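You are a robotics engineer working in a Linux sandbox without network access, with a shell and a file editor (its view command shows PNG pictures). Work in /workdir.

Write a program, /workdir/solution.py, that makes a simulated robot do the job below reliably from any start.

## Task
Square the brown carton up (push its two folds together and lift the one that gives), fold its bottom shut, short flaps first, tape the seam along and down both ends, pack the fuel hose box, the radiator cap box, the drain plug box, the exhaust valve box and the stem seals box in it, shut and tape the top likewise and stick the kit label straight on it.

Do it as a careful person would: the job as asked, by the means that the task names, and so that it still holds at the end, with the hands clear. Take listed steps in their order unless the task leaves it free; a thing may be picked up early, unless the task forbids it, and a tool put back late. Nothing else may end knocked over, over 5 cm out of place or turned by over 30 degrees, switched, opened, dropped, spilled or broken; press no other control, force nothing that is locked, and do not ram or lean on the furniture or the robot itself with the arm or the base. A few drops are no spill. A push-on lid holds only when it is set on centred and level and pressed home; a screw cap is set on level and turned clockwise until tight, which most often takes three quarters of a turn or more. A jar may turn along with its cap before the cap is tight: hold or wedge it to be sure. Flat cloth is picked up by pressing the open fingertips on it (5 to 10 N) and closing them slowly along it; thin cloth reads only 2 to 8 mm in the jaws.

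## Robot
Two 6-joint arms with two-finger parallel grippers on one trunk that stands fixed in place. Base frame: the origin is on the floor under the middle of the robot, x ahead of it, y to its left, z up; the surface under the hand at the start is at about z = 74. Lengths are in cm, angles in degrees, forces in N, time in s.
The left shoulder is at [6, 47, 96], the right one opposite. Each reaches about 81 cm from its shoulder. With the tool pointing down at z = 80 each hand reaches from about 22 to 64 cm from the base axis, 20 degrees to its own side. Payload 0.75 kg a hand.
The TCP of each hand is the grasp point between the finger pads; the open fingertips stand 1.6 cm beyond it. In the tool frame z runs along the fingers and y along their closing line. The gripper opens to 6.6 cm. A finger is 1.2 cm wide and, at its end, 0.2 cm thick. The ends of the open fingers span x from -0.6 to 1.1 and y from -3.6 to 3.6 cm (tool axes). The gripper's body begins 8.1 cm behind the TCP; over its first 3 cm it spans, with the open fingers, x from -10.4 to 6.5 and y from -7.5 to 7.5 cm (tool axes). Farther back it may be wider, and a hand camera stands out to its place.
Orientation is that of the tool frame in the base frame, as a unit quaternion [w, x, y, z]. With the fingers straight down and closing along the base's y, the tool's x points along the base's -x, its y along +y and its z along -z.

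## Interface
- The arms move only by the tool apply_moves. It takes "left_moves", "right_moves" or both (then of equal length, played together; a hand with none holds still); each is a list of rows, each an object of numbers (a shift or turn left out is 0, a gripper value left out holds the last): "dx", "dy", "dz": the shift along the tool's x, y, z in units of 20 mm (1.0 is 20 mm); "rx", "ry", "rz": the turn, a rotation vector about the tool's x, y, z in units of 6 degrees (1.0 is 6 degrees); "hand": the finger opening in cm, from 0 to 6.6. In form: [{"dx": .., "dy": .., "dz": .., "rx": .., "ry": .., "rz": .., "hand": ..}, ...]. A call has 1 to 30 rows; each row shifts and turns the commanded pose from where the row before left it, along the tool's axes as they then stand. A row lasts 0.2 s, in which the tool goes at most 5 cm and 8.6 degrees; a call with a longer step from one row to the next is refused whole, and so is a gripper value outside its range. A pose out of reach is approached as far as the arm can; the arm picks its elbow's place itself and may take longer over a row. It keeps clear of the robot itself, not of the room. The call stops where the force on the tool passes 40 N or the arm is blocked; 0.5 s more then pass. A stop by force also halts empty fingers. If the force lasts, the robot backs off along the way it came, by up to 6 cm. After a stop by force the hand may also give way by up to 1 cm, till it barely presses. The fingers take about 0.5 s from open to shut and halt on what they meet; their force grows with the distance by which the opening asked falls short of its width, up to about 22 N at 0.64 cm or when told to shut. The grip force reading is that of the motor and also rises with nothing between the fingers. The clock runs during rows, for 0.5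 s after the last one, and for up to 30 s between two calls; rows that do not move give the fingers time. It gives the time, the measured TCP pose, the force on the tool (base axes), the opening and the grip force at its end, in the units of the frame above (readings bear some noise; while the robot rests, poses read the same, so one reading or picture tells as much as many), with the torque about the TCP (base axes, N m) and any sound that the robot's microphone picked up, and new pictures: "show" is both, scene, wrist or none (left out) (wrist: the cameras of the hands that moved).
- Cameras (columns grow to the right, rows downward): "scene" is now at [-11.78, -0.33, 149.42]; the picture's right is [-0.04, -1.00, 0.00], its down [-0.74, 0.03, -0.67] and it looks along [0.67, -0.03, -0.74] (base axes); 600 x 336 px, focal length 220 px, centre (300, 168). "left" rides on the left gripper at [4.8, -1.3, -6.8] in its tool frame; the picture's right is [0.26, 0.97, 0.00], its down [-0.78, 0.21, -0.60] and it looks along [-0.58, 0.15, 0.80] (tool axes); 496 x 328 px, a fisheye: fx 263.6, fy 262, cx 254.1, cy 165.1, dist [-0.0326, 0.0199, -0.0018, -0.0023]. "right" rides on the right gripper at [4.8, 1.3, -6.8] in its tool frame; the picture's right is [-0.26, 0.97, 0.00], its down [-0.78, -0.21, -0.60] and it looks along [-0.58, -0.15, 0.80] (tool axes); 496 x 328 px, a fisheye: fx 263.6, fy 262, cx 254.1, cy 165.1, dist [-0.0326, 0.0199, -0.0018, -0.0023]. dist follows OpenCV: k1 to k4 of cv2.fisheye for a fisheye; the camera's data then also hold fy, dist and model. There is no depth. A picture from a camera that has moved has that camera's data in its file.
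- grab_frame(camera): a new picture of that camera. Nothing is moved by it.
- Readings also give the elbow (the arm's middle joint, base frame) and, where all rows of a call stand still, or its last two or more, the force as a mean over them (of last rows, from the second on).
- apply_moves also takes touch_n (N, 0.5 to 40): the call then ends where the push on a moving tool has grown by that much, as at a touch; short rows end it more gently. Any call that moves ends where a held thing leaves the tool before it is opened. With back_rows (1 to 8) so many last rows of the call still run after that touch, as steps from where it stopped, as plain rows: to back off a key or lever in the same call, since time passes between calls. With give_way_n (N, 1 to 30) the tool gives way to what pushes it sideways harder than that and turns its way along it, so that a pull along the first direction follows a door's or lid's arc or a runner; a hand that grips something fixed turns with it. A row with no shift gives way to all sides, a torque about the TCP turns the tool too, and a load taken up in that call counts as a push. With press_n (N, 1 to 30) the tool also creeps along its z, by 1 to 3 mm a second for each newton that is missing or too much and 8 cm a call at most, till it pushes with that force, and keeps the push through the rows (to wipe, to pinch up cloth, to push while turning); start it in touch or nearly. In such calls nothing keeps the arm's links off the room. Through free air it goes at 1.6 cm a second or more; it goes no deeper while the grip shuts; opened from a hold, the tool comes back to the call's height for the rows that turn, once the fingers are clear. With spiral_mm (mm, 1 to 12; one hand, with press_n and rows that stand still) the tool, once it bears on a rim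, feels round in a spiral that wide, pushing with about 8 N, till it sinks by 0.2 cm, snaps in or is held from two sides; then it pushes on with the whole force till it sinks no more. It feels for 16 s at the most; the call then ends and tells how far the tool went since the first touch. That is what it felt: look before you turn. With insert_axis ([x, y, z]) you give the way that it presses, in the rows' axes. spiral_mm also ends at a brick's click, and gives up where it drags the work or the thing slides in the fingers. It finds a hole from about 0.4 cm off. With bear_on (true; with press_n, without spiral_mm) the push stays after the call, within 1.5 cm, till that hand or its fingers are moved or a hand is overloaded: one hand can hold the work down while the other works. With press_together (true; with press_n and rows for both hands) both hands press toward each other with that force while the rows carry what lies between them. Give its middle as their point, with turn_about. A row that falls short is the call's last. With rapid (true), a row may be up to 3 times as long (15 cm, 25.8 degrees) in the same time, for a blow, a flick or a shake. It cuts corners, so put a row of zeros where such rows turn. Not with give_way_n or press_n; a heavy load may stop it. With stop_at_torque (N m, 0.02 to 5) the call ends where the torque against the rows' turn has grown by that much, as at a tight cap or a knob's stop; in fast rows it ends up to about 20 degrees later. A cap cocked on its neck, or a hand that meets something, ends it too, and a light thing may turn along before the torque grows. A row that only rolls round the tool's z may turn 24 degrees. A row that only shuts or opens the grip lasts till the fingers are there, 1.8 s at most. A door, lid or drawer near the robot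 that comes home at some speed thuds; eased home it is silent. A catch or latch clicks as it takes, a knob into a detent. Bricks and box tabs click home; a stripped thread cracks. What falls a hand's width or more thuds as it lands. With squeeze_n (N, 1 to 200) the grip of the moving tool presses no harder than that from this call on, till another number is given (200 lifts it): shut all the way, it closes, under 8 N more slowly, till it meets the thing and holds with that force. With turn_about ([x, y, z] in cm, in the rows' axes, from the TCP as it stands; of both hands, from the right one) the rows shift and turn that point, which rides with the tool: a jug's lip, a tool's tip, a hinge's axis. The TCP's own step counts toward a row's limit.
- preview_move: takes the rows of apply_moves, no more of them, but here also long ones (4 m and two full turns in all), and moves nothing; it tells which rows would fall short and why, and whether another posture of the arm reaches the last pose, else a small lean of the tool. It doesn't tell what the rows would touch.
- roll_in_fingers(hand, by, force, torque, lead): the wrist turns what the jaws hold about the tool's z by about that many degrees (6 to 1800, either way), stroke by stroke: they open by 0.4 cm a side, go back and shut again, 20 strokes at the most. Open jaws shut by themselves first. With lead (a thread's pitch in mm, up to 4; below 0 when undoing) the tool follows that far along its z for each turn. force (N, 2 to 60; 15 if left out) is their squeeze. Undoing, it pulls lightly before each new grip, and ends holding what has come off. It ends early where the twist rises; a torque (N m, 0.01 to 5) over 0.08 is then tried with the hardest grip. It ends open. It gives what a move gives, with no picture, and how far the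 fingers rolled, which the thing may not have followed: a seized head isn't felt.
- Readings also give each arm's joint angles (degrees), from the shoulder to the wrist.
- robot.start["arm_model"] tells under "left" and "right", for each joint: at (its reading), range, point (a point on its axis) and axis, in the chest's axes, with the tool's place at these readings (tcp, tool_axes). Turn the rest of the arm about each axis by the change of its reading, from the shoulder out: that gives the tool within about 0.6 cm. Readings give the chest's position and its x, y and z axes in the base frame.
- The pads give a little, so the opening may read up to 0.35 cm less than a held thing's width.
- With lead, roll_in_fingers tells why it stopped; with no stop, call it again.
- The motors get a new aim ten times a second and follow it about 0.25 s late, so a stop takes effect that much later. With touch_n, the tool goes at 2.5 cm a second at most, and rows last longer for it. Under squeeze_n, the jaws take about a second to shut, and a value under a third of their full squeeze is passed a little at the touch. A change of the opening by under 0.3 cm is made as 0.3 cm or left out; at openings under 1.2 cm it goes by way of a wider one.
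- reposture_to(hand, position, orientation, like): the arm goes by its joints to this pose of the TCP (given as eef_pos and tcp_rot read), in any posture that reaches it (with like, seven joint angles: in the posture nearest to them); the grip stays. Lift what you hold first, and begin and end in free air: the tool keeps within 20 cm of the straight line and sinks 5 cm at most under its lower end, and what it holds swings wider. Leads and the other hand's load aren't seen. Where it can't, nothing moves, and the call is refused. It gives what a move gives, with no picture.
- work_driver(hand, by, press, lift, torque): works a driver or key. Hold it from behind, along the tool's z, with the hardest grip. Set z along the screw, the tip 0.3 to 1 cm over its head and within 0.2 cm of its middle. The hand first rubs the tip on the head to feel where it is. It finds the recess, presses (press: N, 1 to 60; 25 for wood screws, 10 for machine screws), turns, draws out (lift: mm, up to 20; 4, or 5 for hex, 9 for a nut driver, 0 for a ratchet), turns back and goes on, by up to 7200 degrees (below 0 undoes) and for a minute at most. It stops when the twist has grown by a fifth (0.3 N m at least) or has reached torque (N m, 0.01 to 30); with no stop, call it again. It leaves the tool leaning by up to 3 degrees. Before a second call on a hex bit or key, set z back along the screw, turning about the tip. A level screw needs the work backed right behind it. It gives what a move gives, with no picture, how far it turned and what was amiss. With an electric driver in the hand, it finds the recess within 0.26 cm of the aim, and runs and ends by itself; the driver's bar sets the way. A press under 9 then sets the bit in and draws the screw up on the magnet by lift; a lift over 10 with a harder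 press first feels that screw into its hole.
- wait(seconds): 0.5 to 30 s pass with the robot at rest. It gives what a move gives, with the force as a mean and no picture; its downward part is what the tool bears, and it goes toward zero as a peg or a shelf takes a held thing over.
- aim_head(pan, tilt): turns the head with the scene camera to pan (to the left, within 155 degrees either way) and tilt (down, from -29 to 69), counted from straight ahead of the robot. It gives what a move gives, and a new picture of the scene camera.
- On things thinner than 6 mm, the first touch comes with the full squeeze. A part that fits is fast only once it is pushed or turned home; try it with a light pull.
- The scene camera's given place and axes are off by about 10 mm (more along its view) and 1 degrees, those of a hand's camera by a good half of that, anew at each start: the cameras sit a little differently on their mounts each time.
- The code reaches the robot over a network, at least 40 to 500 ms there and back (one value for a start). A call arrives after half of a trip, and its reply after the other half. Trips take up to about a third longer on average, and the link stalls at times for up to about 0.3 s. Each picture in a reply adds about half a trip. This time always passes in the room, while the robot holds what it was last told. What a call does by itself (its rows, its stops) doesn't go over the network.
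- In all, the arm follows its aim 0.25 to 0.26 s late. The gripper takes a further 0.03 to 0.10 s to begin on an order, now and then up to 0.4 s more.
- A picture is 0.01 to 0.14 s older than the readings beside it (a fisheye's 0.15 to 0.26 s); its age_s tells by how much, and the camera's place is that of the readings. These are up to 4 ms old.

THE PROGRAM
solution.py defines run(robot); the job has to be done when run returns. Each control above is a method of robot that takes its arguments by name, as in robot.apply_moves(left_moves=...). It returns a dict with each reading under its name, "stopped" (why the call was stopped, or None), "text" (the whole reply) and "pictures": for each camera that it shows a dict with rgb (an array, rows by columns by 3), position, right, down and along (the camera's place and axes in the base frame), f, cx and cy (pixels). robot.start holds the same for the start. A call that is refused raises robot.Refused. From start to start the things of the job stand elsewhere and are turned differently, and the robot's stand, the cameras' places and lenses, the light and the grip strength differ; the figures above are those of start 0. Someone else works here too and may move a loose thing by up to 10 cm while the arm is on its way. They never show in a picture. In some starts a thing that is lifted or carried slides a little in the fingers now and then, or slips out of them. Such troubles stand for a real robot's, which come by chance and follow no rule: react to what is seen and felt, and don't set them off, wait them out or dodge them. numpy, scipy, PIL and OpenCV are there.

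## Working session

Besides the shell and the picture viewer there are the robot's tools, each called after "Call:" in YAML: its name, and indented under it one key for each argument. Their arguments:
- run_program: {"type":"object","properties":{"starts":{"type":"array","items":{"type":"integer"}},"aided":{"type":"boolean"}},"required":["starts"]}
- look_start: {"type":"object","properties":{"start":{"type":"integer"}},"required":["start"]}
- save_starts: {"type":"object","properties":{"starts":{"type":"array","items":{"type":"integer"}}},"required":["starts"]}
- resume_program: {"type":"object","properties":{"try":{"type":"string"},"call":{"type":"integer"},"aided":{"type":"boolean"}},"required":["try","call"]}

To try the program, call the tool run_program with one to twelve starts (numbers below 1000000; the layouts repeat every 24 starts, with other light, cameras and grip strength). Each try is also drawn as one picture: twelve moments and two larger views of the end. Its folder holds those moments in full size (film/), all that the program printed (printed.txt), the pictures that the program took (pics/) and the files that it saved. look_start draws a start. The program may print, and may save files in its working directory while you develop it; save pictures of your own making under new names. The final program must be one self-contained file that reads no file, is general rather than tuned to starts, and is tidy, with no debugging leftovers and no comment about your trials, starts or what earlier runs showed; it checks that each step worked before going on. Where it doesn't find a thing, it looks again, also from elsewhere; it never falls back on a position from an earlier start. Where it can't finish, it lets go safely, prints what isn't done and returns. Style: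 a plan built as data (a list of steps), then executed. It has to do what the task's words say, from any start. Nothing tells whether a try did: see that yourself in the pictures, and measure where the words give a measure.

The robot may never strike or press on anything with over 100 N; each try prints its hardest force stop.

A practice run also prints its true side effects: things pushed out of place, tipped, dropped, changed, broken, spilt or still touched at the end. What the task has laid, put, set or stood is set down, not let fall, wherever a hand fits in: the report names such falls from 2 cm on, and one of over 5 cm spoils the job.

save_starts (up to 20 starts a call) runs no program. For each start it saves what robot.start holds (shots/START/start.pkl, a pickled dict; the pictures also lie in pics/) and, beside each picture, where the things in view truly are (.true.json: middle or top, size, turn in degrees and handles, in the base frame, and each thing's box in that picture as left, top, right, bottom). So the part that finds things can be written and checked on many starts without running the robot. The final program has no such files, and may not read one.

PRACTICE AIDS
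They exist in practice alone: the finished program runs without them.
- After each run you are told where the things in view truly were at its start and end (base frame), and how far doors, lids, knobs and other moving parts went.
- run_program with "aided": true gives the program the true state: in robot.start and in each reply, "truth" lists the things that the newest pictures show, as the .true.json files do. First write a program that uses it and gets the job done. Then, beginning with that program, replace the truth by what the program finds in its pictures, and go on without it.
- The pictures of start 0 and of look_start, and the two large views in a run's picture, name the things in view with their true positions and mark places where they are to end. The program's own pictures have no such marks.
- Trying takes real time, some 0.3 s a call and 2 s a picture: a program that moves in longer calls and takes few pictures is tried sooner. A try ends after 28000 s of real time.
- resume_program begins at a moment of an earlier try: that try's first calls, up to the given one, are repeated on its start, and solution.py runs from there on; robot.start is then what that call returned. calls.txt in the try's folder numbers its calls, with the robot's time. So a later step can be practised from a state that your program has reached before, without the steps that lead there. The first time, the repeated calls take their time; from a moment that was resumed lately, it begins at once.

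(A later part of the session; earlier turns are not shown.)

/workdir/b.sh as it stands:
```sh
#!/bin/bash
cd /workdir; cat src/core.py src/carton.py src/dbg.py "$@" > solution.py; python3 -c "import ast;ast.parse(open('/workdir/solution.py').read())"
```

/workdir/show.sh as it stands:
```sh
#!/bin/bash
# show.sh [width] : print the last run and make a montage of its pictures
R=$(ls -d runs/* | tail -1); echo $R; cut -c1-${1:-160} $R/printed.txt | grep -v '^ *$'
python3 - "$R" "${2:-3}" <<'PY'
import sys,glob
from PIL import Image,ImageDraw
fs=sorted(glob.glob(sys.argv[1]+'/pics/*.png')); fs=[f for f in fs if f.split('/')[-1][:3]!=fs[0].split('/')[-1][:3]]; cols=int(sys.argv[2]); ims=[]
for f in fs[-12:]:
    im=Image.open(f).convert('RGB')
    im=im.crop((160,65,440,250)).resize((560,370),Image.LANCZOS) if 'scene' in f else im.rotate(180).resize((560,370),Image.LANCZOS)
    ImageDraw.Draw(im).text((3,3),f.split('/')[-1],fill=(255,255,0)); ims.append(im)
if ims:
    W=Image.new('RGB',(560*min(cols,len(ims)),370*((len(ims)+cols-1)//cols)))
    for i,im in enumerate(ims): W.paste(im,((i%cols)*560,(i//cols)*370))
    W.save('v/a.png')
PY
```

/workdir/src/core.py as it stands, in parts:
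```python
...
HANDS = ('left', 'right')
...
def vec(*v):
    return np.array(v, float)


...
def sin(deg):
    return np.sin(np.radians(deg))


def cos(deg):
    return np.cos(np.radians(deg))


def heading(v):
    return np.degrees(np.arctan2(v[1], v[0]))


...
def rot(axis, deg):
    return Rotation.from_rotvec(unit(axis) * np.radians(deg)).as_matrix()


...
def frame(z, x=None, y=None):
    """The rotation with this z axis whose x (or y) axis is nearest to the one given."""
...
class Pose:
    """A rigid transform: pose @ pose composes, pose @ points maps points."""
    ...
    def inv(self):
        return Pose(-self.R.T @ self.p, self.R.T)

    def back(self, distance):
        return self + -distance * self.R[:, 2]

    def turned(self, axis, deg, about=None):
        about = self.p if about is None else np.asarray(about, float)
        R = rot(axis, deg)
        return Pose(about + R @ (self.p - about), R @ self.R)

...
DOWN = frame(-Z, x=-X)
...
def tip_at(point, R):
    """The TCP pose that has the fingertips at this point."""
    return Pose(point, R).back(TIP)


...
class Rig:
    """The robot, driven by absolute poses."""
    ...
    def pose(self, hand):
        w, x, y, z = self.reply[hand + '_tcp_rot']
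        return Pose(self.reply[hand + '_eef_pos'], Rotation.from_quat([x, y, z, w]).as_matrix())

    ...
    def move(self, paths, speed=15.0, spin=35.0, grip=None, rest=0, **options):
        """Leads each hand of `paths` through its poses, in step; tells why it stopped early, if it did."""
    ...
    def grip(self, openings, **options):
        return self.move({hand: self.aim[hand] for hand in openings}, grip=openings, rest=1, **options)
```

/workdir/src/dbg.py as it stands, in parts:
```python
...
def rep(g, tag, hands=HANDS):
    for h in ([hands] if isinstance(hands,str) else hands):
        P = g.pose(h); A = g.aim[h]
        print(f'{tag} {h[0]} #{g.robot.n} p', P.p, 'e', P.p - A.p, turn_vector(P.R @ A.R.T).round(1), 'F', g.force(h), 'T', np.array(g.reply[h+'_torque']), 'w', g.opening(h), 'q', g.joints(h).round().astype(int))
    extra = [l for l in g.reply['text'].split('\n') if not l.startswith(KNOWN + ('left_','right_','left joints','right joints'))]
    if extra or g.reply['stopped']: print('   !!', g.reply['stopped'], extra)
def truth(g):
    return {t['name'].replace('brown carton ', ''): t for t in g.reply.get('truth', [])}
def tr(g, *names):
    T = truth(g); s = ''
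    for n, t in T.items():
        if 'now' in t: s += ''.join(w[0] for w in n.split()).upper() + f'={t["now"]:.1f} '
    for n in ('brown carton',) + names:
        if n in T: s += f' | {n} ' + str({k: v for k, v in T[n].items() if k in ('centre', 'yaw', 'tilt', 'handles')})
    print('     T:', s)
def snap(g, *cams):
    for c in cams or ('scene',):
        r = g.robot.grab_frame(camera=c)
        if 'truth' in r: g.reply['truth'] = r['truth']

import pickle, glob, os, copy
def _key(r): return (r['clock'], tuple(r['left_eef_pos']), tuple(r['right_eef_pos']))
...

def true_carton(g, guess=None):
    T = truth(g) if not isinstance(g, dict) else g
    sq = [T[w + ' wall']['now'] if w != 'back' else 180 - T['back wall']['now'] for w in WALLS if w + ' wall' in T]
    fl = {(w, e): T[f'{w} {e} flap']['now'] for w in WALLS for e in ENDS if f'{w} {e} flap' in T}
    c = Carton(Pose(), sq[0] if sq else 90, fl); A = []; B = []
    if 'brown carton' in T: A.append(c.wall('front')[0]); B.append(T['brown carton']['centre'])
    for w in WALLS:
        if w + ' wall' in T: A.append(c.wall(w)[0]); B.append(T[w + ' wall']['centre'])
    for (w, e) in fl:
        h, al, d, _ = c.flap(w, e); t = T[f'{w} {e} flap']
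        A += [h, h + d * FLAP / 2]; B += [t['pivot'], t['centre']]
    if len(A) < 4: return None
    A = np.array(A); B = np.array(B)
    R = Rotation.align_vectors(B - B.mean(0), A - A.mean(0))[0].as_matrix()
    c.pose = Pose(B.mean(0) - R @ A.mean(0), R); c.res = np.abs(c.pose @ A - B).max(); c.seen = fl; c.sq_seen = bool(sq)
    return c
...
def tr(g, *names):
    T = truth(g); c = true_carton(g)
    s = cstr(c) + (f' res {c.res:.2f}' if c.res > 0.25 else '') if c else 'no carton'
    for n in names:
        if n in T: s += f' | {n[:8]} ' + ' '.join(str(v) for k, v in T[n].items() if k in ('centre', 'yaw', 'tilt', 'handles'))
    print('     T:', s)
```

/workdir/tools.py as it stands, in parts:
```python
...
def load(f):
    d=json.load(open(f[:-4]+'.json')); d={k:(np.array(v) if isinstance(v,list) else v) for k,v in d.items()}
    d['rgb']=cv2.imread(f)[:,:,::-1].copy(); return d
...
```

```bash
cd /workdir && tail -1 runs/017_start5/calls.txt && cat > src/e2.py <<'EOF'
def main(g, mem):
    g.robot.n=130
    snap(g); c=true_carton(g); tr(g)
    C=Pose([*c.pose.p[:2],92.7],rot(Z,heading(c.pose.R[:,0])-90))
    S={'left':1,'right':-1}
    def P(h,a,r=6.5,off=0.7):
        s=S[h]; t=50
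        R=frame([-s*0.35,-s*sin(t),-cos(t)],x=[0,-s*cos(t),sin(t)])
        return C@tip_at([s*(8.67-r*sin(a)+off*cos(a)),s*1.0,r*cos(a)+off*sin(a)],R)
    g.move({h:[g.aim[h]+vec(0,0,4),P(h,0,off=3)+6*Z,P(h,0,off=3)] for h in HANDS},grip={h:0 for h in HANDS})
    last=0
    for a in [10,25,45,70,95]:
        g.move({h:[P(h,b) for b in np.linspace(last,a,max(2,int((a-last)/15)))] for h in HANDS},speed=8); rep(g,f'fold {a}'); snap(g); tr(g); last=a
EOF
./b.sh src/e2.py
```

```text
130 223.8 s grab_frame
```

Call:
resume_program:
  try: "017_start5"
  call: 130
  aided: true

```text
start 5: the program ran to its end; ended at 235 s after 12 calls; force stops 1, the hardest at 40 N; side effects: kit carton front bottom is still touched; kit carton back bottom is still touched; picture: runs/018_start5/film.png
truly, at the start (base frame, cm): brown carton middle [38.5, 8.5, 74.2], turned -90.0 degrees; fuel hose box middle [31.5, 28.2, 76.0], turned 21.0 degrees; brown carton inside top [34.0, 8.5, 82.8], turned -90.0 degrees; radiator cap box middle [42.8, 32.2, 76.0], turned 180.0 degrees; drain plug box middle [57.0, 28.3, 75.3], turned -42.0 degrees; exhaust valve box middle [46.1, 44.4, 75.4], turned -96.0 degrees; stem seals box middle [26.6, 38.4, 75.1], turned 62.0 degrees; kit label middle [53.5, -40.5, 81.5], turned -90.0 degrees; brown carton back bottom flap middle [29.1, -8.5, 75.2], turned to 0.0 degrees (shut 90.0, open 0.0); brown carton back wall middle [38.5, -8.5, 75.2], turned to 178.0 degrees (shut 90.0, open 0.0); brown carton front bottom flap middle [29.1, 8.5, 74.2], turned to 0.0 degrees (shut 90.0, open 0.0); brown carton left bottom flap middle [29.5, 12.0, 74.9], turned to 0.0 degrees (shut 90.0, open 0.0); brown carton left wall middle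 [38.5, 12.0, 74.9], turned to 2.0 degrees (shut 90.0, open 0.0); brown carton back top flap middle [47.9, -8.5, 75.2], turned to 0.0 degrees (shut 90.0, open 0.0); brown carton front top flap middle [47.9, 8.5, 74.2], turned to 0.0 degrees (shut 90.0, open 0.0); brown carton left top flap middle [47.5, 12.0, 74.9], turned to 0.0 degrees (shut 90.0, open 0.0)
truly, at the end (base frame, cm): brown carton middle [31.6, 0.1, 87.6], turned -68.0 degrees; fuel hose box middle [28.4, 52.1, 76.0], turned 3.0 degrees; brown carton inside top [39.6, 3.3, 92.1], turned -68.0 degrees; radiator cap box middle [40.2, 56.0, 76.0], turned -179.0 degrees; drain plug box middle [57.2, 28.6, 75.3], turned -42.0 degrees; exhaust valve box middle [45.7, 45.3, 75.4], turned -97.0 degrees; stem seals box middle [26.6, 38.4, 75.1], turned 62.0 degrees; kit label middle [53.5, -40.5, 81.5], turned -90.0 degrees; brown carton front bottom flap middle [31.9, 0.2, 97.0], turned to 4.7 degrees (shut 90.0, open 0.0); brown carton back bottom flap middle [47.3, 6.2, 97.0], turned to 6.4 degrees (shut 90.0, open 0.0); brown carton left bottom flap middle [36.5, 10.8, 94.0], turned to 67.4 degrees (shut 90.0, open 0.0); brown carton right bottom flap middle [42.7, -4.2, 93.5], turned to 74.4 degrees (shut 90.0, open 0.0); brown carton back wall middle [47.7, 6.4, 87.6], turned to 90.6 degrees (shut 90.0, open 0.0); brown carton right wall middle [44.2, -8.1, 87.6], turned to 89.4 degrees (shut 90.0, open 0.0); brown carton left wall middle [35.1, 14.5, 87.6], turned to 89.4 degrees (shut 90.0, open 0.0); brown carton front top flap middle [31.3, 0.0, 78.3], turned to -3.3 degrees (shut 90.0, open 0.0)
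truly, parts that move: brown carton back bottom flap turns from 90 (shut) to 0 (open) degrees: 0 at the start, 0 to 7.5 on the way, 6.4 at the end; brown carton back wall turns from 90 (shut) to 0 (open) degrees: 178 at the start, 86.8 to 178 on the way, 90.6 at the end; brown carton front bottom flap turns from 90 (shut) to 0 (open) degrees: 0 at the start, 0 to 5.2 on the way, 4.7 at the end; brown carton left bottom flap turns from 90 (shut) to 0 (open) degrees: 0 at the start, -1.2 to 126 on the way, 67.4 at the end; brown carton left wall turns from 90 (shut) to 0 (open) degrees: 2 at the start, 2 to 93.2 on the way, 89.4 at the end; brown carton back top flap turns from 90 (shut) to 0 (open) degrees: 0 at the start, 0 to 0 on the way, 0 at the end; brown carton front top flap turns from 90 (shut) to 0 (open) degrees: 0 at the start, -3.7 to 0.6 on the way, -3.3 at the end; brown carton left top flap turns from 90 (shut) to 0 (open) degrees: 0 at the start, 0 to 0.5 on the way, 0.5 at the end
```

```bash
cd /workdir && ./show.sh 190
```

```text
runs/018_start5
resumed (np.float64(21.189999999999998), 127, '../017_start5/state.pkl')
     T: p [37.16  0.74 87.62] u [-0.19  0.98 -0.  ] w [ 0. -0. -1.] sq 87.7 bot[f0 r74 b0 l67] top[r0]
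fold 10 l #133 p [46.08  4.88 99.9 ] e [ 0.75  0.31 -0.29] [0.4 0.4 0.4] F [ 8.4 -3.8  0.9] T [ 0.09  0.03 -0.12] w 0.0 q [ 31  34  66  54  69 109]
fold 10 r #133 p [ 29.09  -3.23 101.54] e [ 0.1  -0.15  1.35] [ 0.3 -1.6 -0.1] F [-3.6 -4.7 -0.4] T [ 0.01 -0.12 -0.13] w 0.0 q [ 56   2 113  49  21 103]
     T: p [37.7   1.03 87.62] u [-0.21  0.98 -0.  ] w [-0. -0. -1.] sq 88.1 bot[f2 r74 b2 l67] top[f1]
fold 25 l #135 p [45.51  5.43 99.98] e [1.82 1.19 0.12] [ 0.3 -0.8  1.6] F [14.1  2.   1.8] T [ 0.1   0.13 -0.44] w 0.0 q [ 32  31  71  54  66 107]
fold 25 r #135 p [ 30.04  -2.74 101.5 ] e [-0.59  0.01  1.64] [ 0.6 -1.1  0.4] F [-11.8 -11.2   3. ] T [-0.02 -0.2  -0.42] w 0.0 q [ 55   3 111  51  22 101]
     T: p [38.05  1.47 87.62] u [-0.24  0.97 -0.  ] w [-0. -0. -1.] sq 89.4 bot[f5 r75 b7 l67] top[f0]
fold 45 l #137 p [ 45.69   6.64 100.07] e [3.95 2.79 1.31] [-0.3 -2.8  4.5] F [24.   9.5  7.9] T [ 0.27  0.33 -0.78] w 0.0 q [ 31  28  77  55  62 104]
fold 45 r #137 p [ 30.77  -1.85 101.06] e [-1.81  0.51  2.3 ] [ 1.  -0.7  1.8] F [-22.9 -18.1   7.7] T [-0.24 -0.31 -0.79] w 0.0 q [ 54   6 108  55  24  96]
     T: p [38.54  2.24 87.62] u [-0.3   0.95 -0.  ] w [-0. -0. -1.] sq 89.5 bot[f5 r75 b7 l67] top[f-0]
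fold 70 l #139 p [ 46.14   7.51 100.24] e [6.14 4.   3.69] [-2.7 -4.   8.1] F [32.5  9.9 17.9] T [ 0.52  0.55 -0.89] w 0.0 q [ 30  25  82  59  58 101]
fold 70 r #139 p [31.23 -0.8  99.37] e [-3.08  1.22  2.82] [ 1.6 -0.8  3.9] F [-27.5 -15.9  11.4] T [-0.31 -0.17 -0.44] w 0.0 q [ 53  10 107  62  24  87]
     T: p [39.22  2.85 87.63] u [-0.34  0.94 -0.  ] w [-0. -0. -1.] sq 89.4 bot[f5 r75 b8 l67] top[f-2]
fold 95 l #141 p [ 46.73   8.07 100.16] e [0. 0. 0.] [0. 0. 0.] F [-1.2  1.9 -1.9] T [-0.02 -0.03  0.07] w 0.0 q [ 29  25  83  60  56 100]
fold 95 r #141 p [31.77 -0.68 99.34] e [0. 0. 0.] [0. 0. 0.] F [-0.8 -1.   2.9] T [ 0.37  0.08 -0.1 ] w 0.0 q [ 53  10 107  66  24  84]
   !! stopped in row 3 (left hand): the force on the tool passed its limit at 40 N (the readings are from after the stop); the commanded pose is now the measured one []
     T: p [39.65  3.23 87.62] u [-0.37  0.93  0.  ] w [-0.  0. -1.] sq 89.4 bot[f5 r74 b6 l67] top[f-3]
```

```bash
cd /workdir && cat > src/e2.py <<'EOF'
def main(g, mem):
    g.robot.n=130
    snap(g); c=true_carton(g); tr(g)
    C=Pose([*c.pose.p[:2],92.32],rot(Z,heading(c.pose.R[:,0])-90))
    S={'left':1,'right':-1}
    def P(h,a,r=5.5,off=0.5):
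        s=S[h]; t=np.interp(a,[0,90,150,180],[50,25,0,-15])
        R=frame([0,-s*sin(t),-cos(t)],x=[0,-s,0])
        return C@tip_at([0,s*(12.17-r*sin(a)+off*cos(a)),r*cos(a)+off*sin(a)],R)
    g.move({h:[P(h,60,off=4)+5*Z,P(h,60,off=3)] for h in HANDS},grip={h:2 for h in HANDS})
    for i in range(4):
        g.move({h:[P(h,b) for b in (90,110,125)] for h in HANDS}); 
        if i==3: g.robot.wait(seconds=30); g.robot.wait(seconds=30)
        snap(g); tr(g)
        g.move({h:[P(h,b) for b in (110,90,50)] for h in HANDS}); snap(g); tr(g)
    g.move({'right':P('right',50)+vec(0,-10,10)})
    # right holds the carton down on the end wall's edge
    g.move({'right':[C@tip_at([0,-11.3,z],frame([0,sin(70),-cos(70)],x=Z)) for z in (5,-0.8)]}); rep(g,'hold','right')
    h='left'
    for a in (150,165,180):
        g.move({h:[P(h,b) for b in np.linspace(90,a,6)]},speed=8); rep(g,f'fold {a}',h); snap(g); tr(g)
        g.move({h:[P(h,b) for b in np.linspace(a,60,6)]},speed=8); snap(g); tr(g)
    g.move({h:g.aim[h]+vec(0,S[h]*8,12) for h in HANDS}); snap(g); tr(g)
EOF
./b.sh src/e2.py
```

```text
(no output)
```

Call:
resume_program:
  try: "017_start5"
  call: 130
  aided: true

```text
start 5: the program ran to its end; ended at 328 s after 36 calls; force stops 0; side effects: none; picture: runs/019_start5/film.png
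truly, at the start (base frame, cm): brown carton middle [38.5, 8.5, 74.2], turned -90.0 degrees; fuel hose box middle [31.5, 28.2, 76.0], turned 21.0 degrees; brown carton inside top [34.0, 8.5, 82.8], turned -90.0 degrees; radiator cap box middle [42.8, 32.2, 76.0], turned 180.0 degrees; drain plug box middle [57.0, 28.3, 75.3], turned -42.0 degrees; exhaust valve box middle [46.1, 44.4, 75.4], turned -96.0 degrees; stem seals box middle [26.6, 38.4, 75.1], turned 62.0 degrees; kit label middle [53.5, -40.5, 81.5], turned -90.0 degrees; brown carton back bottom flap middle [29.1, -8.5, 75.2], turned to 0.0 degrees (shut 90.0, open 0.0); brown carton back wall middle [38.5, -8.5, 75.2], turned to 178.0 degrees (shut 90.0, open 0.0); brown carton front bottom flap middle [29.1, 8.5, 74.2], turned to 0.0 degrees (shut 90.0, open 0.0); brown carton left bottom flap middle [29.5, 12.0, 74.9], turned to 0.0 degrees (shut 90.0, open 0.0); brown carton left wall middle [38.5, 12.0, 74.9], turned to 2.0 degrees (shut 90.0, open 0.0); brown carton back top flap middle [47.9, -8.5, 75.2], turned to 0.0 degrees (shut 90.0, open 0.0); brown carton front top flap middle [47.9, 8.5, 74.2], turned to 0.0 degrees (shut 90.0, open 0.0); brown carton left top flap middle [47.5, 12.0, 74.9], turned to 0.0 degrees (shut 90.0, open 0.0)
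truly, at the end (base frame, cm): brown carton middle [26.9, 5.1, 87.6], turned -77.0 degrees; fuel hose box middle [28.4, 52.1, 76.0], turned 3.0 degrees; brown carton inside top [35.4, 7.1, 92.1], turned -77.0 degrees; radiator cap box middle [40.2, 56.0, 76.0], turned -179.0 degrees; drain plug box middle [57.2, 28.6, 75.3], turned -42.0 degrees; exhaust valve box middle [45.7, 45.3, 75.4], turned -97.0 degrees; stem seals box middle [26.6, 38.4, 75.1], turned 62.0 degrees; kit label middle [53.5, -40.5, 81.5], turned -90.0 degrees; brown carton left bottom flap middle [33.4, 14.6, 93.6], turned to 72.4 degrees (shut 90.0, open 0.0); brown carton back bottom flap middle [44.0, 8.5, 97.0], turned to 0.0 degrees (shut 90.0, open 0.0); brown carton front bottom flap middle [26.9, 5.1, 97.0], turned to 0.0 degrees (shut 90.0, open 0.0); brown carton right bottom flap middle [37.5, -1.0, 93.5], turned to 74.2 degrees (shut 90.0, open 0.0); brown carton right wall middle [38.3, -5.1, 87.6], turned to 87.7 degrees (shut 90.0, open 0.0); brown carton left wall middle [32.6, 18.6, 87.6], turned to 87.7 degrees (shut 90.0, open 0.0); brown carton back wall middle [44.0, 8.5, 87.6], turned to 92.3 degrees (shut 90.0, open 0.0); brown carton right top flap middle [38.3, -5.1, 78.7], turned to 0.2 degrees (shut 90.0, open 0.0)
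truly, parts that move: brown carton back bottom flap turns from 90 (shut) to 0 (open) degrees: 0 at the start, 0 to 0.1 on the way, 0 at the end; brown carton back wall turns from 90 (shut) to 0 (open) degrees: 178 at the start, 92.3 to 178 on the way, 92.3 at the end; brown carton front bottom flap turns from 90 (shut) to 0 (open) degrees: 0 at the start, 0 to 0.1 on the way, 0 at the end; brown carton left bottom flap turns from 90 (shut) to 0 (open) degrees: 0 at the start, 0 to 126.8 on the way, 72.4 at the end; brown carton left wall turns from 90 (shut) to 0 (open) degrees: 2 at the start, 2 to 87.7 on the way, 87.7 at the end; brown carton back top flap turns from 90 (shut) to 0 (open) degrees: 0 at the start, 0 to 0 on the way, 0 at the end; brown carton front top flap turns from 90 (shut) to 0 (open) degrees: 0 at the start, 0 to 0 on the way, 0 at the end; brown carton left top flap turns from 90 (shut) to 0 (open) degrees: 0 at the start, 0 to 0.4 on the way, 0.4 at the end
```

```bash
cd /workdir && ./show.sh 190
```

```text
runs/019_start5
resumed (np.float64(0.0), 130, '../018_start5/state.pkl')
     T: p [37.16  0.74 87.62] u [-0.19  0.98 -0.  ] w [ 0. -0. -1.] sq 87.7 bot[f0 r74 b0 l67] top[r0]
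     T: p [37.23  0.8  87.62] u [-0.2   0.98 -0.  ] w [-0. -0. -1.] sq 87.7 bot[f0 r109 b0 l102] top[r0]
     T: p [37.2   0.77 87.62] u [-0.2   0.98 -0.  ] w [ 0. -0. -1.] sq 87.7 bot[f0 r74 b0 l67] top[r0]
     T: p [37.2   0.77 87.62] u [-0.2   0.98 -0.  ] w [ 0. -0. -1.] sq 87.7 bot[f0 r108 b0 l101] top[r0]
     T: p [37.21  0.74 87.62] u [-0.2   0.98 -0.  ] w [ 0. -0. -1.] sq 87.7 bot[f0 r74 b0 l67] top[r0]
     T: p [37.21  0.72 87.62] u [-0.2   0.98 -0.  ] w [-0. -0. -1.] sq 87.7 bot[f0 r108 b0 l101] top[r0]
     T: p [37.2   0.67 87.62] u [-0.2   0.98 -0.  ] w [ 0. -0. -1.] sq 87.7 bot[f0 r74 b0 l67] top[r0]
     T: p [37.23  0.7  87.62] u [-0.2   0.98 -0.  ] w [-0. -0. -1.] sq 87.7 bot[f0 r108 b0 l102] top[r0]
     T: p [37.25  0.66 87.62] u [-0.2   0.98 -0.  ] w [-0. -0. -1.] sq 87.7 bot[f0 r74 b0 l67] top[r0]
hold r #152 p [ 40.15 -11.63  94.27] e [0.5  0.18 2.2 ] [ 0.9 -2.  -0. ] F [ 1.4 -0.4  2.6] T [0.08 0.04 0.09] w 1.97 q [ 24  26 105  83  67  51]
fold 150 l #153 p [35.91  9.22 91.11] e [ 0.5  -0.34  1.7 ] [-1.7 -1.7 -0.2] F [-2.2  3.7  1.5] T [-0.17 -0.05 -0.03] w 2.04 q [ 52  27  81   0  70 153]
     T: p [36.98  1.66 87.62] u [-0.21  0.98  0.  ] w [ 0.  0. -1.] sq 87.6 bot[f0 r74 b0 l122] top[l0]
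     T: p [36.98  1.64 87.62] u [-0.21  0.98 -0.  ] w [ 0. -0. -1.] sq 87.7 bot[f0 r74 b0 l69] top[r0]
fold 165 l #157 p [35.74 10.27 90.28] e [ 0.54 -0.34  1.56] [-1.5 -1.4  0.2] F [-3.5  3.3  1.9] T [-0.11 -0.07 -0.02] w 2.04 q [ 52  30  77  -4  78 155]
     T: p [36.45  3.41 87.62] u [-0.21  0.98  0.  ] w [ 0.  0. -1.] sq 87.6 bot[f0 r74 b0 l127] top[l0]
     T: p [36.45  3.39 87.62] u [-0.21  0.98 -0.  ] w [ 0. -0. -1.] sq 87.7 bot[f0 r74 b0 l72] top[r0]
fold 180 l #161 p [35.4  11.5  89.88] e [ 0.44 -0.28  1.51] [-1.4 -1.3 -0.3] F [-3.3  5.2  0.5] T [-0.12 -0.04 -0.05] w 2.04 q [ 53  33  74  -7  85 156]
     T: p [35.55  6.35 87.62] u [-0.23  0.97  0.  ] w [ 0.  0. -1.] sq 87.6 bot[f0 r74 b0 l122] top[l0]
     T: p [35.45  6.77 87.62] u [-0.23  0.97 -0.  ] w [ 0. -0. -1.] sq 87.7 bot[f0 r74 b0 l72] top[r0]
     T: p [35.45  6.77 87.62] u [-0.23  0.97 -0.  ] w [ 0. -0. -1.] sq 87.7 bot[f0 r74 b0 l72] top[r0]
```

```bash
cd /workdir && cat >> src/core.py <<'EOF'

    def reach(self, goals, within=0.25, tries=3, **options):
        """Moves to the goals, then leads the aim on until the soft joints have really got there."""
        stopped = self.move(goals, **options)
        goals = {hand: goal[-1] if isinstance(goal, list) else goal for hand, goal in goals.items()}
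        for _ in range(tries):
            miss = {hand: goal.p - self.pose(hand).p for hand, goal in goals.items()}
            if stopped or max(map(np.linalg.norm, miss.values())) < within:
                break
            stopped = self.move({hand: Pose(self.aim[hand].p + miss[hand], goal.R @ self.pose(hand).R.T @ self.aim[hand].R)
                                 for hand, goal in goals.items()})
        return stopped
EOF
cat > src/e2.py <<'EOF'
def main(g, mem):
    g.robot.n=130
    h='right'
    g.reply=g.robot.aim_head(pan=-25,tilt=48)
    G=Pose([31.7,-44.3,76.3],frame(-Z,x=-Y))
    g.reach({h:[G+25*Z,G+7*Z]},grip={h:6.6}); rep(g,'above',h); snap(g,'right'); print(list(truth(g)))
    g.reach({h:G}); rep(g,'at',h)
    g.grip({h:0},squeeze_n=200); rep(g,'grip',h); snap(g,'right')
    g.move({h:g.aim[h]+5*Z},speed=5,rest=3); rep(g,'lift',h); snap(g,'right','scene')
    g.move({h:g.aim[h]+20*Z},speed=8,rest=3); rep(g,'lift',h); snap(g,'right','scene'); print([t for n,t in truth(g).items() if 'gun' in n or 'tape' in n])
EOF
./b.sh src/e2.py
```

```text
(no output)
```

Call:
resume_program:
  try: "017_start5"
  call: 130
  aided: true

```text
start 5: the program ran to its end; ended at 248 s after 17 calls; force stops 0; side effects: kit tape gun is still touched; picture: runs/020_start5/film.png
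truly, at the start (base frame, cm): brown carton middle [38.5, 8.5, 74.2], turned -90.0 degrees; fuel hose box middle [31.5, 28.2, 76.0], turned 21.0 degrees; brown carton inside top [34.0, 8.5, 82.8], turned -90.0 degrees; radiator cap box middle [42.8, 32.2, 76.0], turned 180.0 degrees; drain plug box middle [57.0, 28.3, 75.3], turned -42.0 degrees; exhaust valve box middle [46.1, 44.4, 75.4], turned -96.0 degrees; stem seals box middle [26.6, 38.4, 75.1], turned 62.0 degrees; kit label middle [53.5, -40.5, 81.5], turned -90.0 degrees; brown carton back bottom flap middle [29.1, -8.5, 75.2], turned to 0.0 degrees (shut 90.0, open 0.0); brown carton back wall middle [38.5, -8.5, 75.2], turned to 178.0 degrees (shut 90.0, open 0.0); brown carton front bottom flap middle [29.1, 8.5, 74.2], turned to 0.0 degrees (shut 90.0, open 0.0); brown carton left bottom flap middle [29.5, 12.0, 74.9], turned to 0.0 degrees (shut 90.0, open 0.0); brown carton left wall middle [38.5, 12.0, 74.9], turned to 2.0 degrees (shut 90.0, open 0.0); brown carton back top flap middle [47.9, -8.5, 75.2], turned to 0.0 degrees (shut 90.0, open 0.0); brown carton front top flap middle [47.9, 8.5, 74.2], turned to 0.0 degrees (shut 90.0, open 0.0); brown carton left top flap middle [47.5, 12.0, 74.9], turned to 0.0 degrees (shut 90.0, open 0.0)
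truly, at the end (base frame, cm): brown carton middle [28.6, -0.6, 87.6], turned -79.0 degrees; fuel hose box middle [28.4, 52.1, 76.0], turned 3.0 degrees; brown carton inside top [37.1, 1.1, 92.1], turned -79.0 degrees; radiator cap box middle [40.2, 56.0, 76.0], turned -179.0 degrees; drain plug box middle [57.2, 28.6, 75.3], turned -42.0 degrees; exhaust valve box middle [45.7, 45.3, 75.4], turned -97.0 degrees; stem seals box middle [26.6, 38.4, 75.1], turned 62.0 degrees; kit label middle [53.5, -40.5, 81.5], turned -90.0 degrees; red tape gun middle [28.5, -41.0, 97.1], turned 92.0 degrees; brown carton left bottom flap middle [35.4, 8.8, 94.0], turned to 66.8 degrees (shut 90.0, open 0.0); brown carton back bottom flap middle [45.7, 2.1, 97.0], turned to 0.1 degrees (shut 90.0, open 0.0); brown carton left wall middle [34.8, 12.7, 87.6], turned to 87.7 degrees (shut 90.0, open 0.0); brown carton front bottom flap middle [28.6, -0.6, 97.0], turned to 0.1 degrees (shut 90.0, open 0.0); brown carton back wall middle [45.7, 2.1, 87.6], turned to 92.3 degrees (shut 90.0, open 0.0); brown carton right bottom flap middle [38.9, -7.1, 93.5], turned to 74.4 degrees (shut 90.0, open 0.0); brown carton left top flap middle [34.8, 12.7, 78.7], turned to 0.5 degrees (shut 90.0, open 0.0)
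truly, parts that move: brown carton back bottom flap turns from 90 (shut) to 0 (open) degrees: 0 at the start, 0 to 0.1 on the way, 0.1 at the end; brown carton back wall turns from 90 (shut) to 0 (open) degrees: 178 at the start, 92.3 to 178 on the way, 92.3 at the end; brown carton front bottom flap turns from 90 (shut) to 0 (open) degrees: 0 at the start, 0 to 0.1 on the way, 0.1 at the end; brown carton left bottom flap turns from 90 (shut) to 0 (open) degrees: 0 at the start, 0 to 66.8 on the way, 66.8 at the end; brown carton left wall turns from 90 (shut) to 0 (open) degrees: 2 at the start, 2 to 87.7 on the way, 87.7 at the end; brown carton back top flap turns from 90 (shut) to 0 (open) degrees: 0 at the start, 0 to 0 on the way, 0 at the end; brown carton front top flap turns from 90 (shut) to 0 (open) degrees: 0 at the start, 0 to 0 on the way, 0 at the end; brown carton left top flap turns from 90 (shut) to 0 (open) degrees: 0 at the start, 0 to 0.5 on the way, 0.5 at the end
```

```bash
cd /workdir && ./show.sh 400
```

```text
runs/020_start5
resumed (np.float64(0.0), 130, '../019_start5/state.pkl')
above r #135 p [ 31.58 -44.27  83.1 ] e [0.79 0.8  1.22] [ 1.5 -2.3 -0.2] F [-0.7  1.1  1.3] T [ 0.02 -0.08 -0.03] w 6.56 q [  6   1 139   0  41 -84]
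['brown carton', 'fuel hose box', 'inside', 'radiator cap box', 'drain plug box', 'exhaust valve box', 'stem seals box', 'kit label', 'red tape gun', 'left bottom flap', 'back bottom flap', 'left wall', 'front bottom flap', 'label feeder', 'back wall', 'right bottom flap']
at r #139 p [ 31.69 -44.35  76.11] e [1.22 1.11 1.27] [ 1.5 -2.2 -0.2] F [ 0.6 -0.1  1.1] T [ 0.05 -0.04 -0.02] w 6.56 q [  6  15 141   0  24 -84]
grip r #140 p [ 31.67 -44.45  76.11] e [1.2  1.01 1.27] [ 1.5 -2.2 -0.3] F [0.8 0.  3.3] T [-0.01 -0.14  0.01] w 2.18 q [  6  15 141   0  24 -84]
lift r #142 p [ 30.65 -44.76  80.12] e [0.18 0.7  0.28] [ 1.2 -0.3 -0.5] F [ 1.6  0.5 -6.7] T [-0.15 -0.23 -0.03] w 2.18 q [  5   6 141   0  35 -84]
lift r #145 p [ 30.31 -45.21  99.92] e [-0.16  0.25  0.08] [ 1.   0.2 -0.4] F [ 0.6  1.5 -8.2] T [-0.28 -0.22 -0.04] w 2.18 q [  4 -19 121   0  80 -85]
[{'name': 'red tape gun', 'centre': [28.5, -41.0, 97.1], 'size': [30.7, 12.5, 5.8], 'yaw': 92.0, 'tilt': 41, 'foot_top_z': [84.5, 109.7], 'handles': [[30.5, -48.2, 103.0]]}]
```

View /workdir/v/a.png

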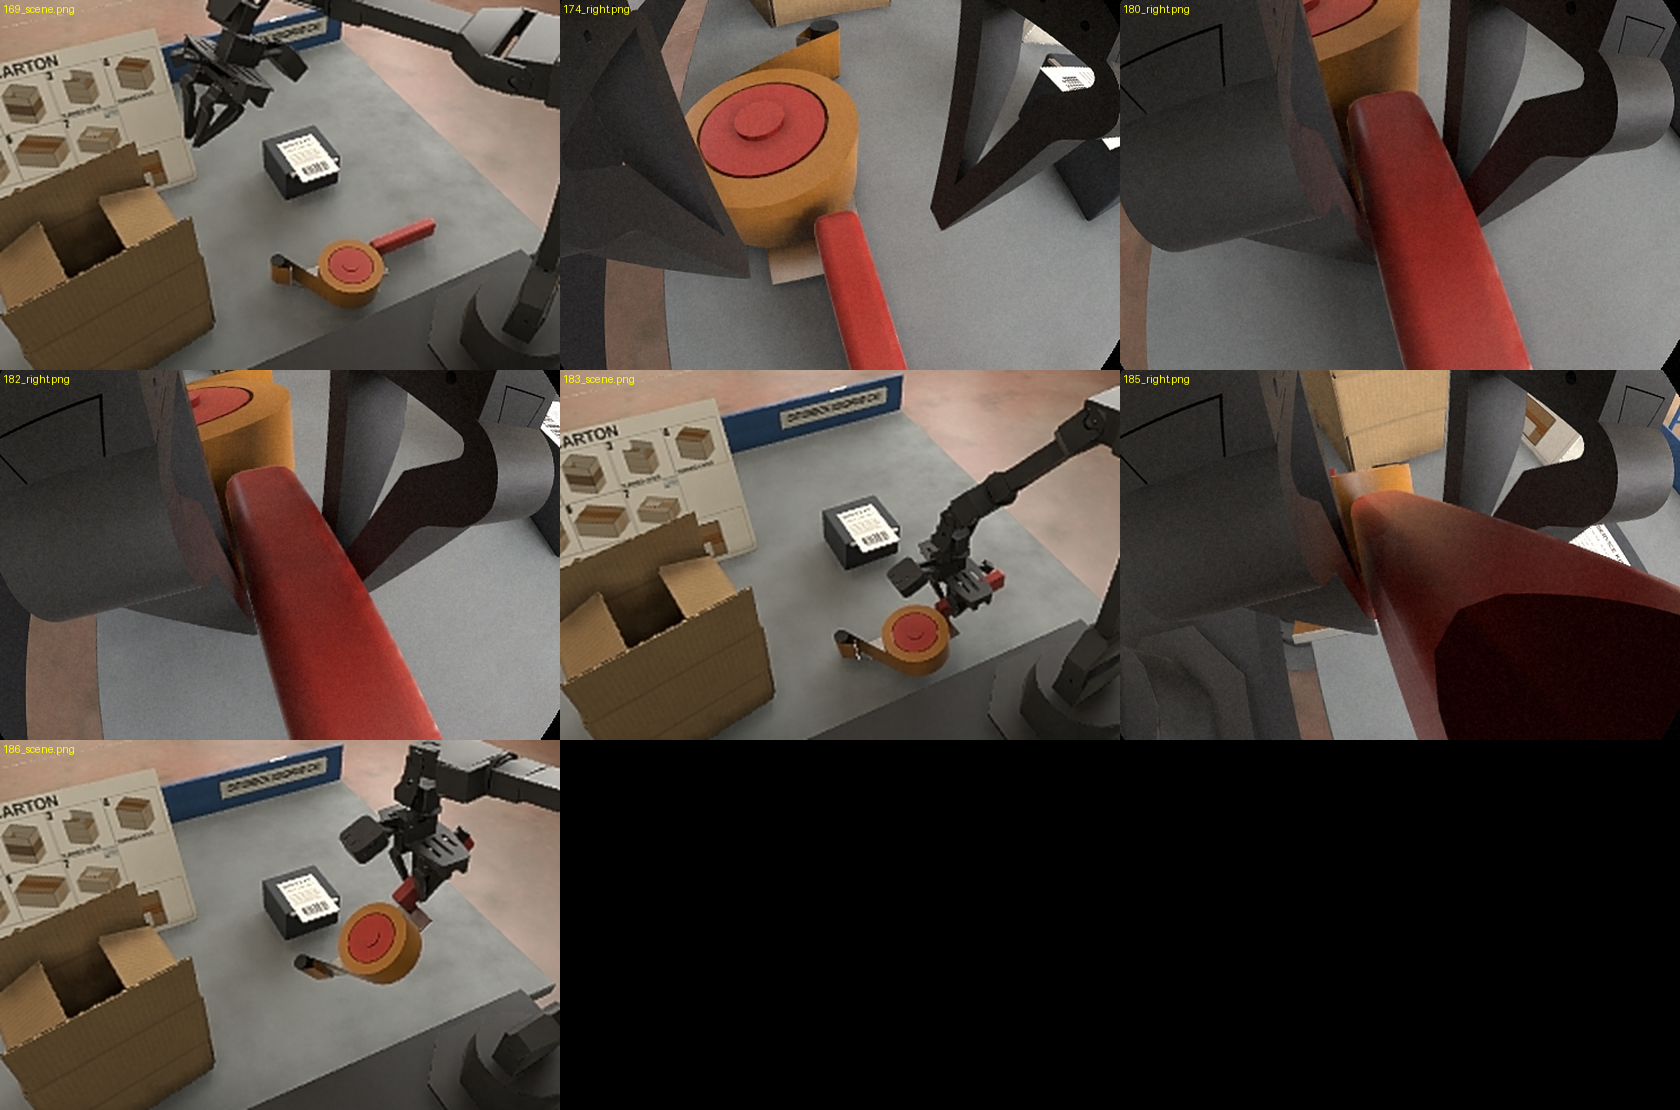

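```bash
cd /workdir && python3 - <<'EOF'
s=open('src/dbg.py').read()
a=s.index('import pickle'); b=s.index('def true_carton')
s=s[:a]+'''import pickle, glob, os, copy, traceback
def _key(r): return (r['clock'], tuple(r['left_eef_pos']), tuple(r['right_eef_pos']))
class Spy:
    def __init__(s, robot):
        s._r = robot; s.start = s.last = robot.start; s.Refused = robot.Refused; s.n = 0; s.g = None; s.mem = {}
    def dump(s):
        if s.g is not None:
            with open('state2.pkl', 'ab') as f: pickle.dump((_key(s.last), s.n, {h: (a.p, a.R) for h, a in s.g.aim.items()}, s.mem), f)
    def __getattr__(s, name):
        f = getattr(s._r, name)
        def call(**kw):
            if s.last is not s.start: s.dump()
            r = f(**kw); s.n += 1
            if 'left_eef_pos' in r: s.last = r
            return r
        return call
def run(robot):
    spy = Spy(robot); g = Rig(spy)
    if robot.start['clock'] > 0:
        k = _key(robot.start); best = None
        for fn in sorted(glob.glob('../*/state2.pkl') + glob.glob('../01[0-7]*/state.pkl'))[::-1][:80]:
            with open(fn, 'rb') as f:
                while True:
                    try: e = pickle.load(f)
                    except EOFError: break
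                    d = abs(e[0][0] - k[0]) * 0.1 + np.abs(np.array(e[0][1:]) - np.array(k[1:])).sum()
                    if best is None or d < best[0] + 1e-9: best = (d, e, fn)
            if best and best[0] < 1e-6: break
        print('resumed', best and (best[0], best[1][1], best[2]))
        if best and best[0] < 0.5:
            e = best[1]; g.aim = {h: Pose(*a) for h, a in e[2].items()}; spy.mem = e[3]; spy.n = e[1]
    spy.g = g
    try: main(g, spy.mem)
    except Trouble as e: print('TROUBLE', e)
    finally: spy.dump(); print('END call', spy.n, ' ' * 3000)

'''+s[b:]
open('src/dbg.py','w').write(s)
EOF
cat > src/gun.py <<'EOF'

def gun_grip(psi, side=1, a=18.5, depth=0.0):
    return Pose([3.3, a, 0], frame([0,-cos(psi),-sin(psi)], x=side*vec(0,sin(psi),-cos(psi)))).back(-depth)
def gun_at(p, d, lean):
    a=Z*cos(lean)+d*sin(lean); c=np.cross(-d,Z)
    return Pose(p, frame(c,y=a))
def gs(g):
    t=truth(g).get('red tape gun')
    print('     G:', t and (t['centre'],t['yaw'],t['tilt'],t['handles'], 'in tool', g.pose('right').inv()@np.array([t['centre'],t['handles'][0]]).round(1).tolist()), [(n,t) for n,t in truth(g).items() if 'tape' in n and 'gun' not in n])
EOF
cat > src/e2.py <<'EOF'
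def main(g, mem):
    h='right'
    g.move({'left':[Pose([38,18,85],DOWN),Pose([38,18,75.4],DOWN)]})
    GUN=Pose([35,-25.6,76.9],frame(Z,y=-Y))
    G=GUN@gun_grip(50,-1,18.8)
    g.reach({h:[Pose([35,-30,100],frame(-Z,x=Y)),G.back(8)]},grip={h:6.6}); rep(g,'above',h); snap(g,'right')
    g.reach({h:G}); rep(g,'at',h)
    g.grip({h:0},squeeze_n=200); rep(g,'grip',h); snap(g,'scene'); gs(g)
    g.move({h:G+18*Z},speed=8,rest=3); rep(g,'lift',h); snap(g,'scene'); gs(g)
    K=gun_grip(35,-1,18.8)
    for t in (30,0,-15,-30,-45,0,45,0):
        P=gun_at([38,-15,84],-X,20)@K
        g.move({h:P.turned(X,t)},rest=3); rep(g,f'tilt {t}',h); snap(g,'scene'); gs(g)
EOF
./b.sh src/gun.py src/e2.py
```

```text
(no output)
```

Call:
run_program:
  starts: [5]
  aided: true

```text
start 5: the program ran to its end; ended at 18 s after 10 calls; force stops 0; side effects: kit carton left is still touched; kit tape gun is still touched; picture: runs/021_start5/film.png
truly, at the start (base frame, cm): brown carton middle [38.5, 8.5, 74.2], turned -90.0 degrees; fuel hose box middle [31.5, 28.2, 76.0], turned 21.0 degrees; brown carton inside top [34.0, 8.5, 82.8], turned -90.0 degrees; radiator cap box middle [42.8, 32.2, 76.0], turned 180.0 degrees; drain plug box middle [57.0, 28.3, 75.3], turned -42.0 degrees; exhaust valve box middle [46.1, 44.4, 75.4], turned -96.0 degrees; stem seals box middle [26.6, 38.4, 75.1], turned 62.0 degrees; kit label middle [53.5, -40.5, 81.5], turned -90.0 degrees; brown carton back bottom flap middle [29.1, -8.5, 75.2], turned to 0.0 degrees (shut 90.0, open 0.0); brown carton back wall middle [38.5, -8.5, 75.2], turned to 178.0 degrees (shut 90.0, open 0.0); brown carton front bottom flap middle [29.1, 8.5, 74.2], turned to 0.0 degrees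 (shut 90.0, open 0.0); brown carton left bottom flap middle [29.5, 12.0, 74.9], turned to 0.0 degrees (shut 90.0, open 0.0); brown carton left wall middle [38.5, 12.0, 74.9], turned to 2.0 degrees (shut 90.0, open 0.0); brown carton back top flap middle [47.9, -8.5, 75.2], turned to 0.0 degrees (shut 90.0, open 0.0); brown carton front top flap middle [47.9, 8.5, 74.2], turned to 0.0 degrees (shut 90.0, open 0.0); brown carton left top flap middle [47.5, 12.0, 74.9], turned to 0.0 degrees (shut 90.0, open 0.0)
truly, at the end (base frame, cm): brown carton middle [38.6, 8.4, 74.2], turned -90.0 degrees; fuel hose box middle [31.5, 28.2, 76.0], turned 21.0 degrees; brown carton inside top [34.1, 8.4, 82.8], turned -90.0 degrees; radiator cap box middle [42.8, 32.2, 76.0], turned 180.0 degrees; drain plug box middle [57.0, 28.3, 75.3], turned -42.0 degrees; exhaust valve box middle [46.1, 44.4, 75.4], turned -96.0 degrees; stem seals box middle [26.6, 38.4, 75.1], turned 62.0 degrees; kit label middle [53.5, -40.5, 81.5], turned -90.0 degrees; brown carton left wall middle [38.6, 11.9, 74.9], turned to 2.0 degrees (shut 90.0, open 0.0); red tape gun middle [29.0, -40.2, 93.4], turned 93.0 degrees; brown carton left bottom flap middle [29.6, 11.9, 74.9], turned to 0.0 degrees (shut 90.0, open 0.0); brown carton left top flap middle [47.6, 11.9, 74.9], turned to 0.0 degrees (shut 90.0, open 0.0); brown carton front bottom flap middle [29.2, 8.4, 74.2], turned to 0.0 degrees (shut 90.0, open 0.0); brown carton front top flap middle [47.9, 8.4, 74.2], turned to 0.0 degrees (shut 90.0, open 0.0); brown carton back wall middle [38.5, -8.6, 75.2], turned to 178.0 degrees (shut 90.0, open 0.0); brown carton back bottom flap middle [29.1, -8.6, 75.2], turned to 0.0 degrees (shut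 90.0, open 0.0)
truly, parts that move: brown carton back bottom flap turns from 90 (shut) to 0 (open) degrees: 0 at the start, 0 to 0 on the way, 0 at the end; brown carton back wall turns from 90 (shut) to 0 (open) degrees: 178 at the start, 178 to 178 on the way, 178 at the end; brown carton front bottom flap turns from 90 (shut) to 0 (open) degrees: 0 at the start, 0 to 0 on the way, 0 at the end; brown carton left bottom flap turns from 90 (shut) to 0 (open) degrees: 0 at the start, 0 to 0 on the way, 0 at the end; brown carton left wall turns from 90 (shut) to 0 (open) degrees: 2 at the start, 2 to 2 on the way, 2 at the end; brown carton back top flap turns from 90 (shut) to 0 (open) degrees: 0 at the start, 0 to 0 on the way, 0 at the end; brown carton front top flap turns from 90 (shut) to 0 (open) degrees: 0 at the start, 0 to 0 on the way, 0 at the end; brown carton left top flap turns from 90 (shut) to 0 (open) degrees: 0 at the start, 0 to 0 on the way, 0 at the end
```

```bash
cd /workdir && ./show.sh 400
```

```text
runs/021_start5
above r #3 p [ 31.68 -49.6   82.91] e [-0.15  0.63 -0.1 ] [ 1.7 -0.3  0.1] F [-4.5  2.5 -0.1] T [-0.09 -0.07 -0.09] w 6.6 q [-31  16 132  39  63  31]
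at r #6 p [ 31.76 -44.21  76.8 ] e [0.39 0.51 0.17] [ 1.2 -0.8  0.1] F [ 1.  -1.2  1. ] T [ 0.12  0.04 -0.02] w 6.6 q [-21  26 136  52  50  23]
grip r #7 p [ 31.74 -44.21  76.75] e [0.37 0.51 0.12] [ 1.  -0.9  0.2] F [ 1.6 -1.3  2. ] T [ 0.1  -0.2  -0.08] w 2.21 q [-21  26 136  52  49  23]
     G: ([29.7, -39.6, 76.9], 89.0, 0, [[31.4, -49.0, 76.9]], 'in tool', array([[ 3.62, -2.04,  2.86],
       [-3.57, -0.35, -3.2 ]])) []
lift r #9 p [ 31.34 -44.24  93.95] e [-0.36  0.16 -0.95] [1.5 1.7 0.3] F [ 1.3 -0.3 -8. ] T [-0.31 -0.2  -0.1 ] w 2.18 q [-22  -5 130  38  78  52]
     G: ([29.0, -40.2, 93.4], 93.0, 8, [[31.2, -49.4, 94.3]], 'in tool', array([[ 2.62, -2.3 ,  3.15],
       [-3.63, -0.18, -3.68]])) []
TROUBLE the right hand cannot reach [ 34. -23. 101.] [ 11.51  -5.33 132.38  79.71  64.46 178.31]
END call 10                                                                                                                                                                                                                                                                                                                                                                                                     
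```

View /workdir/v/a.png

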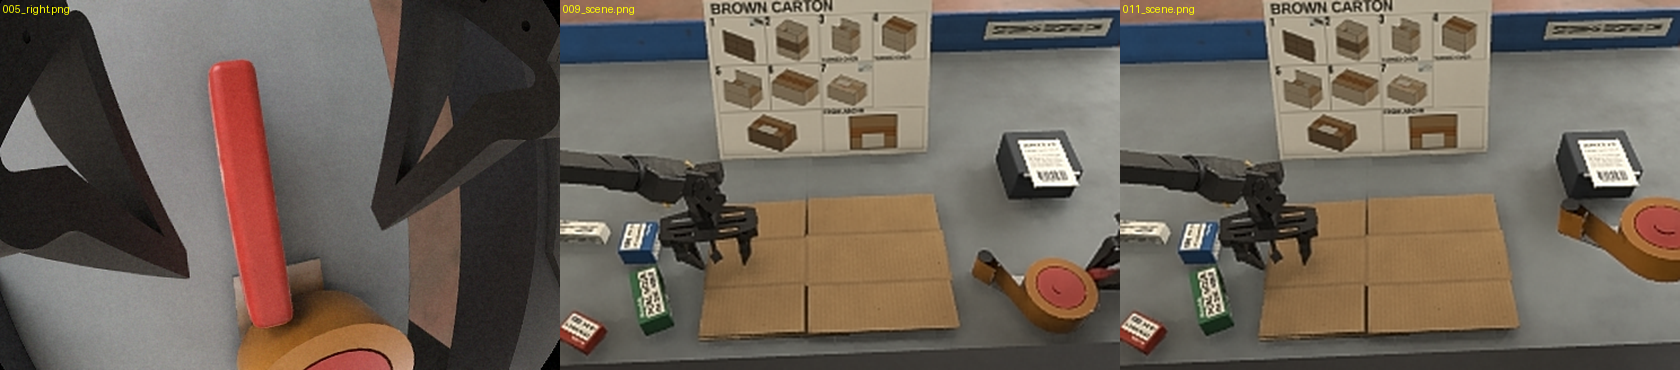

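```bash
cd /workdir && cat > src/e2.py <<'EOF'
def main(g, mem):
    h='right'
    g.move({'left':[Pose([38,10,85],DOWN),Pose([38,10,75.4],DOWN)]})
    GUN=Pose([35,-25.6,76.9],frame(Z,y=-Y))
    G=GUN@gun_grip(55,1,18.8)
    g.reach({h:[Pose([35,-30,100],frame(-Z,x=-Y)),G.back(8)]},grip={h:6.6}); rep(g,'above',h)
    g.reach({h:G}); rep(g,'at',h)
    g.grip({h:0},squeeze_n=200); rep(g,'grip',h); snap(g,'scene'); gs(g)
    g.move({h:G+18*Z},speed=8,rest=3); rep(g,'lift',h); snap(g,'scene'); gs(g)
    K=gun_grip(49,1,18.8)
    for t in (30,0,-15,-30,-45,0,80,0):
        P=gun_at([38,-15,84],-X,20)@K
        g.move({h:P.turned(X,-t)},rest=3); rep(g,f'tilt {t}',h); snap(g,'scene'); gs(g)
EOF
./b.sh src/gun.py src/e2.py
```

```text
(no output)
```

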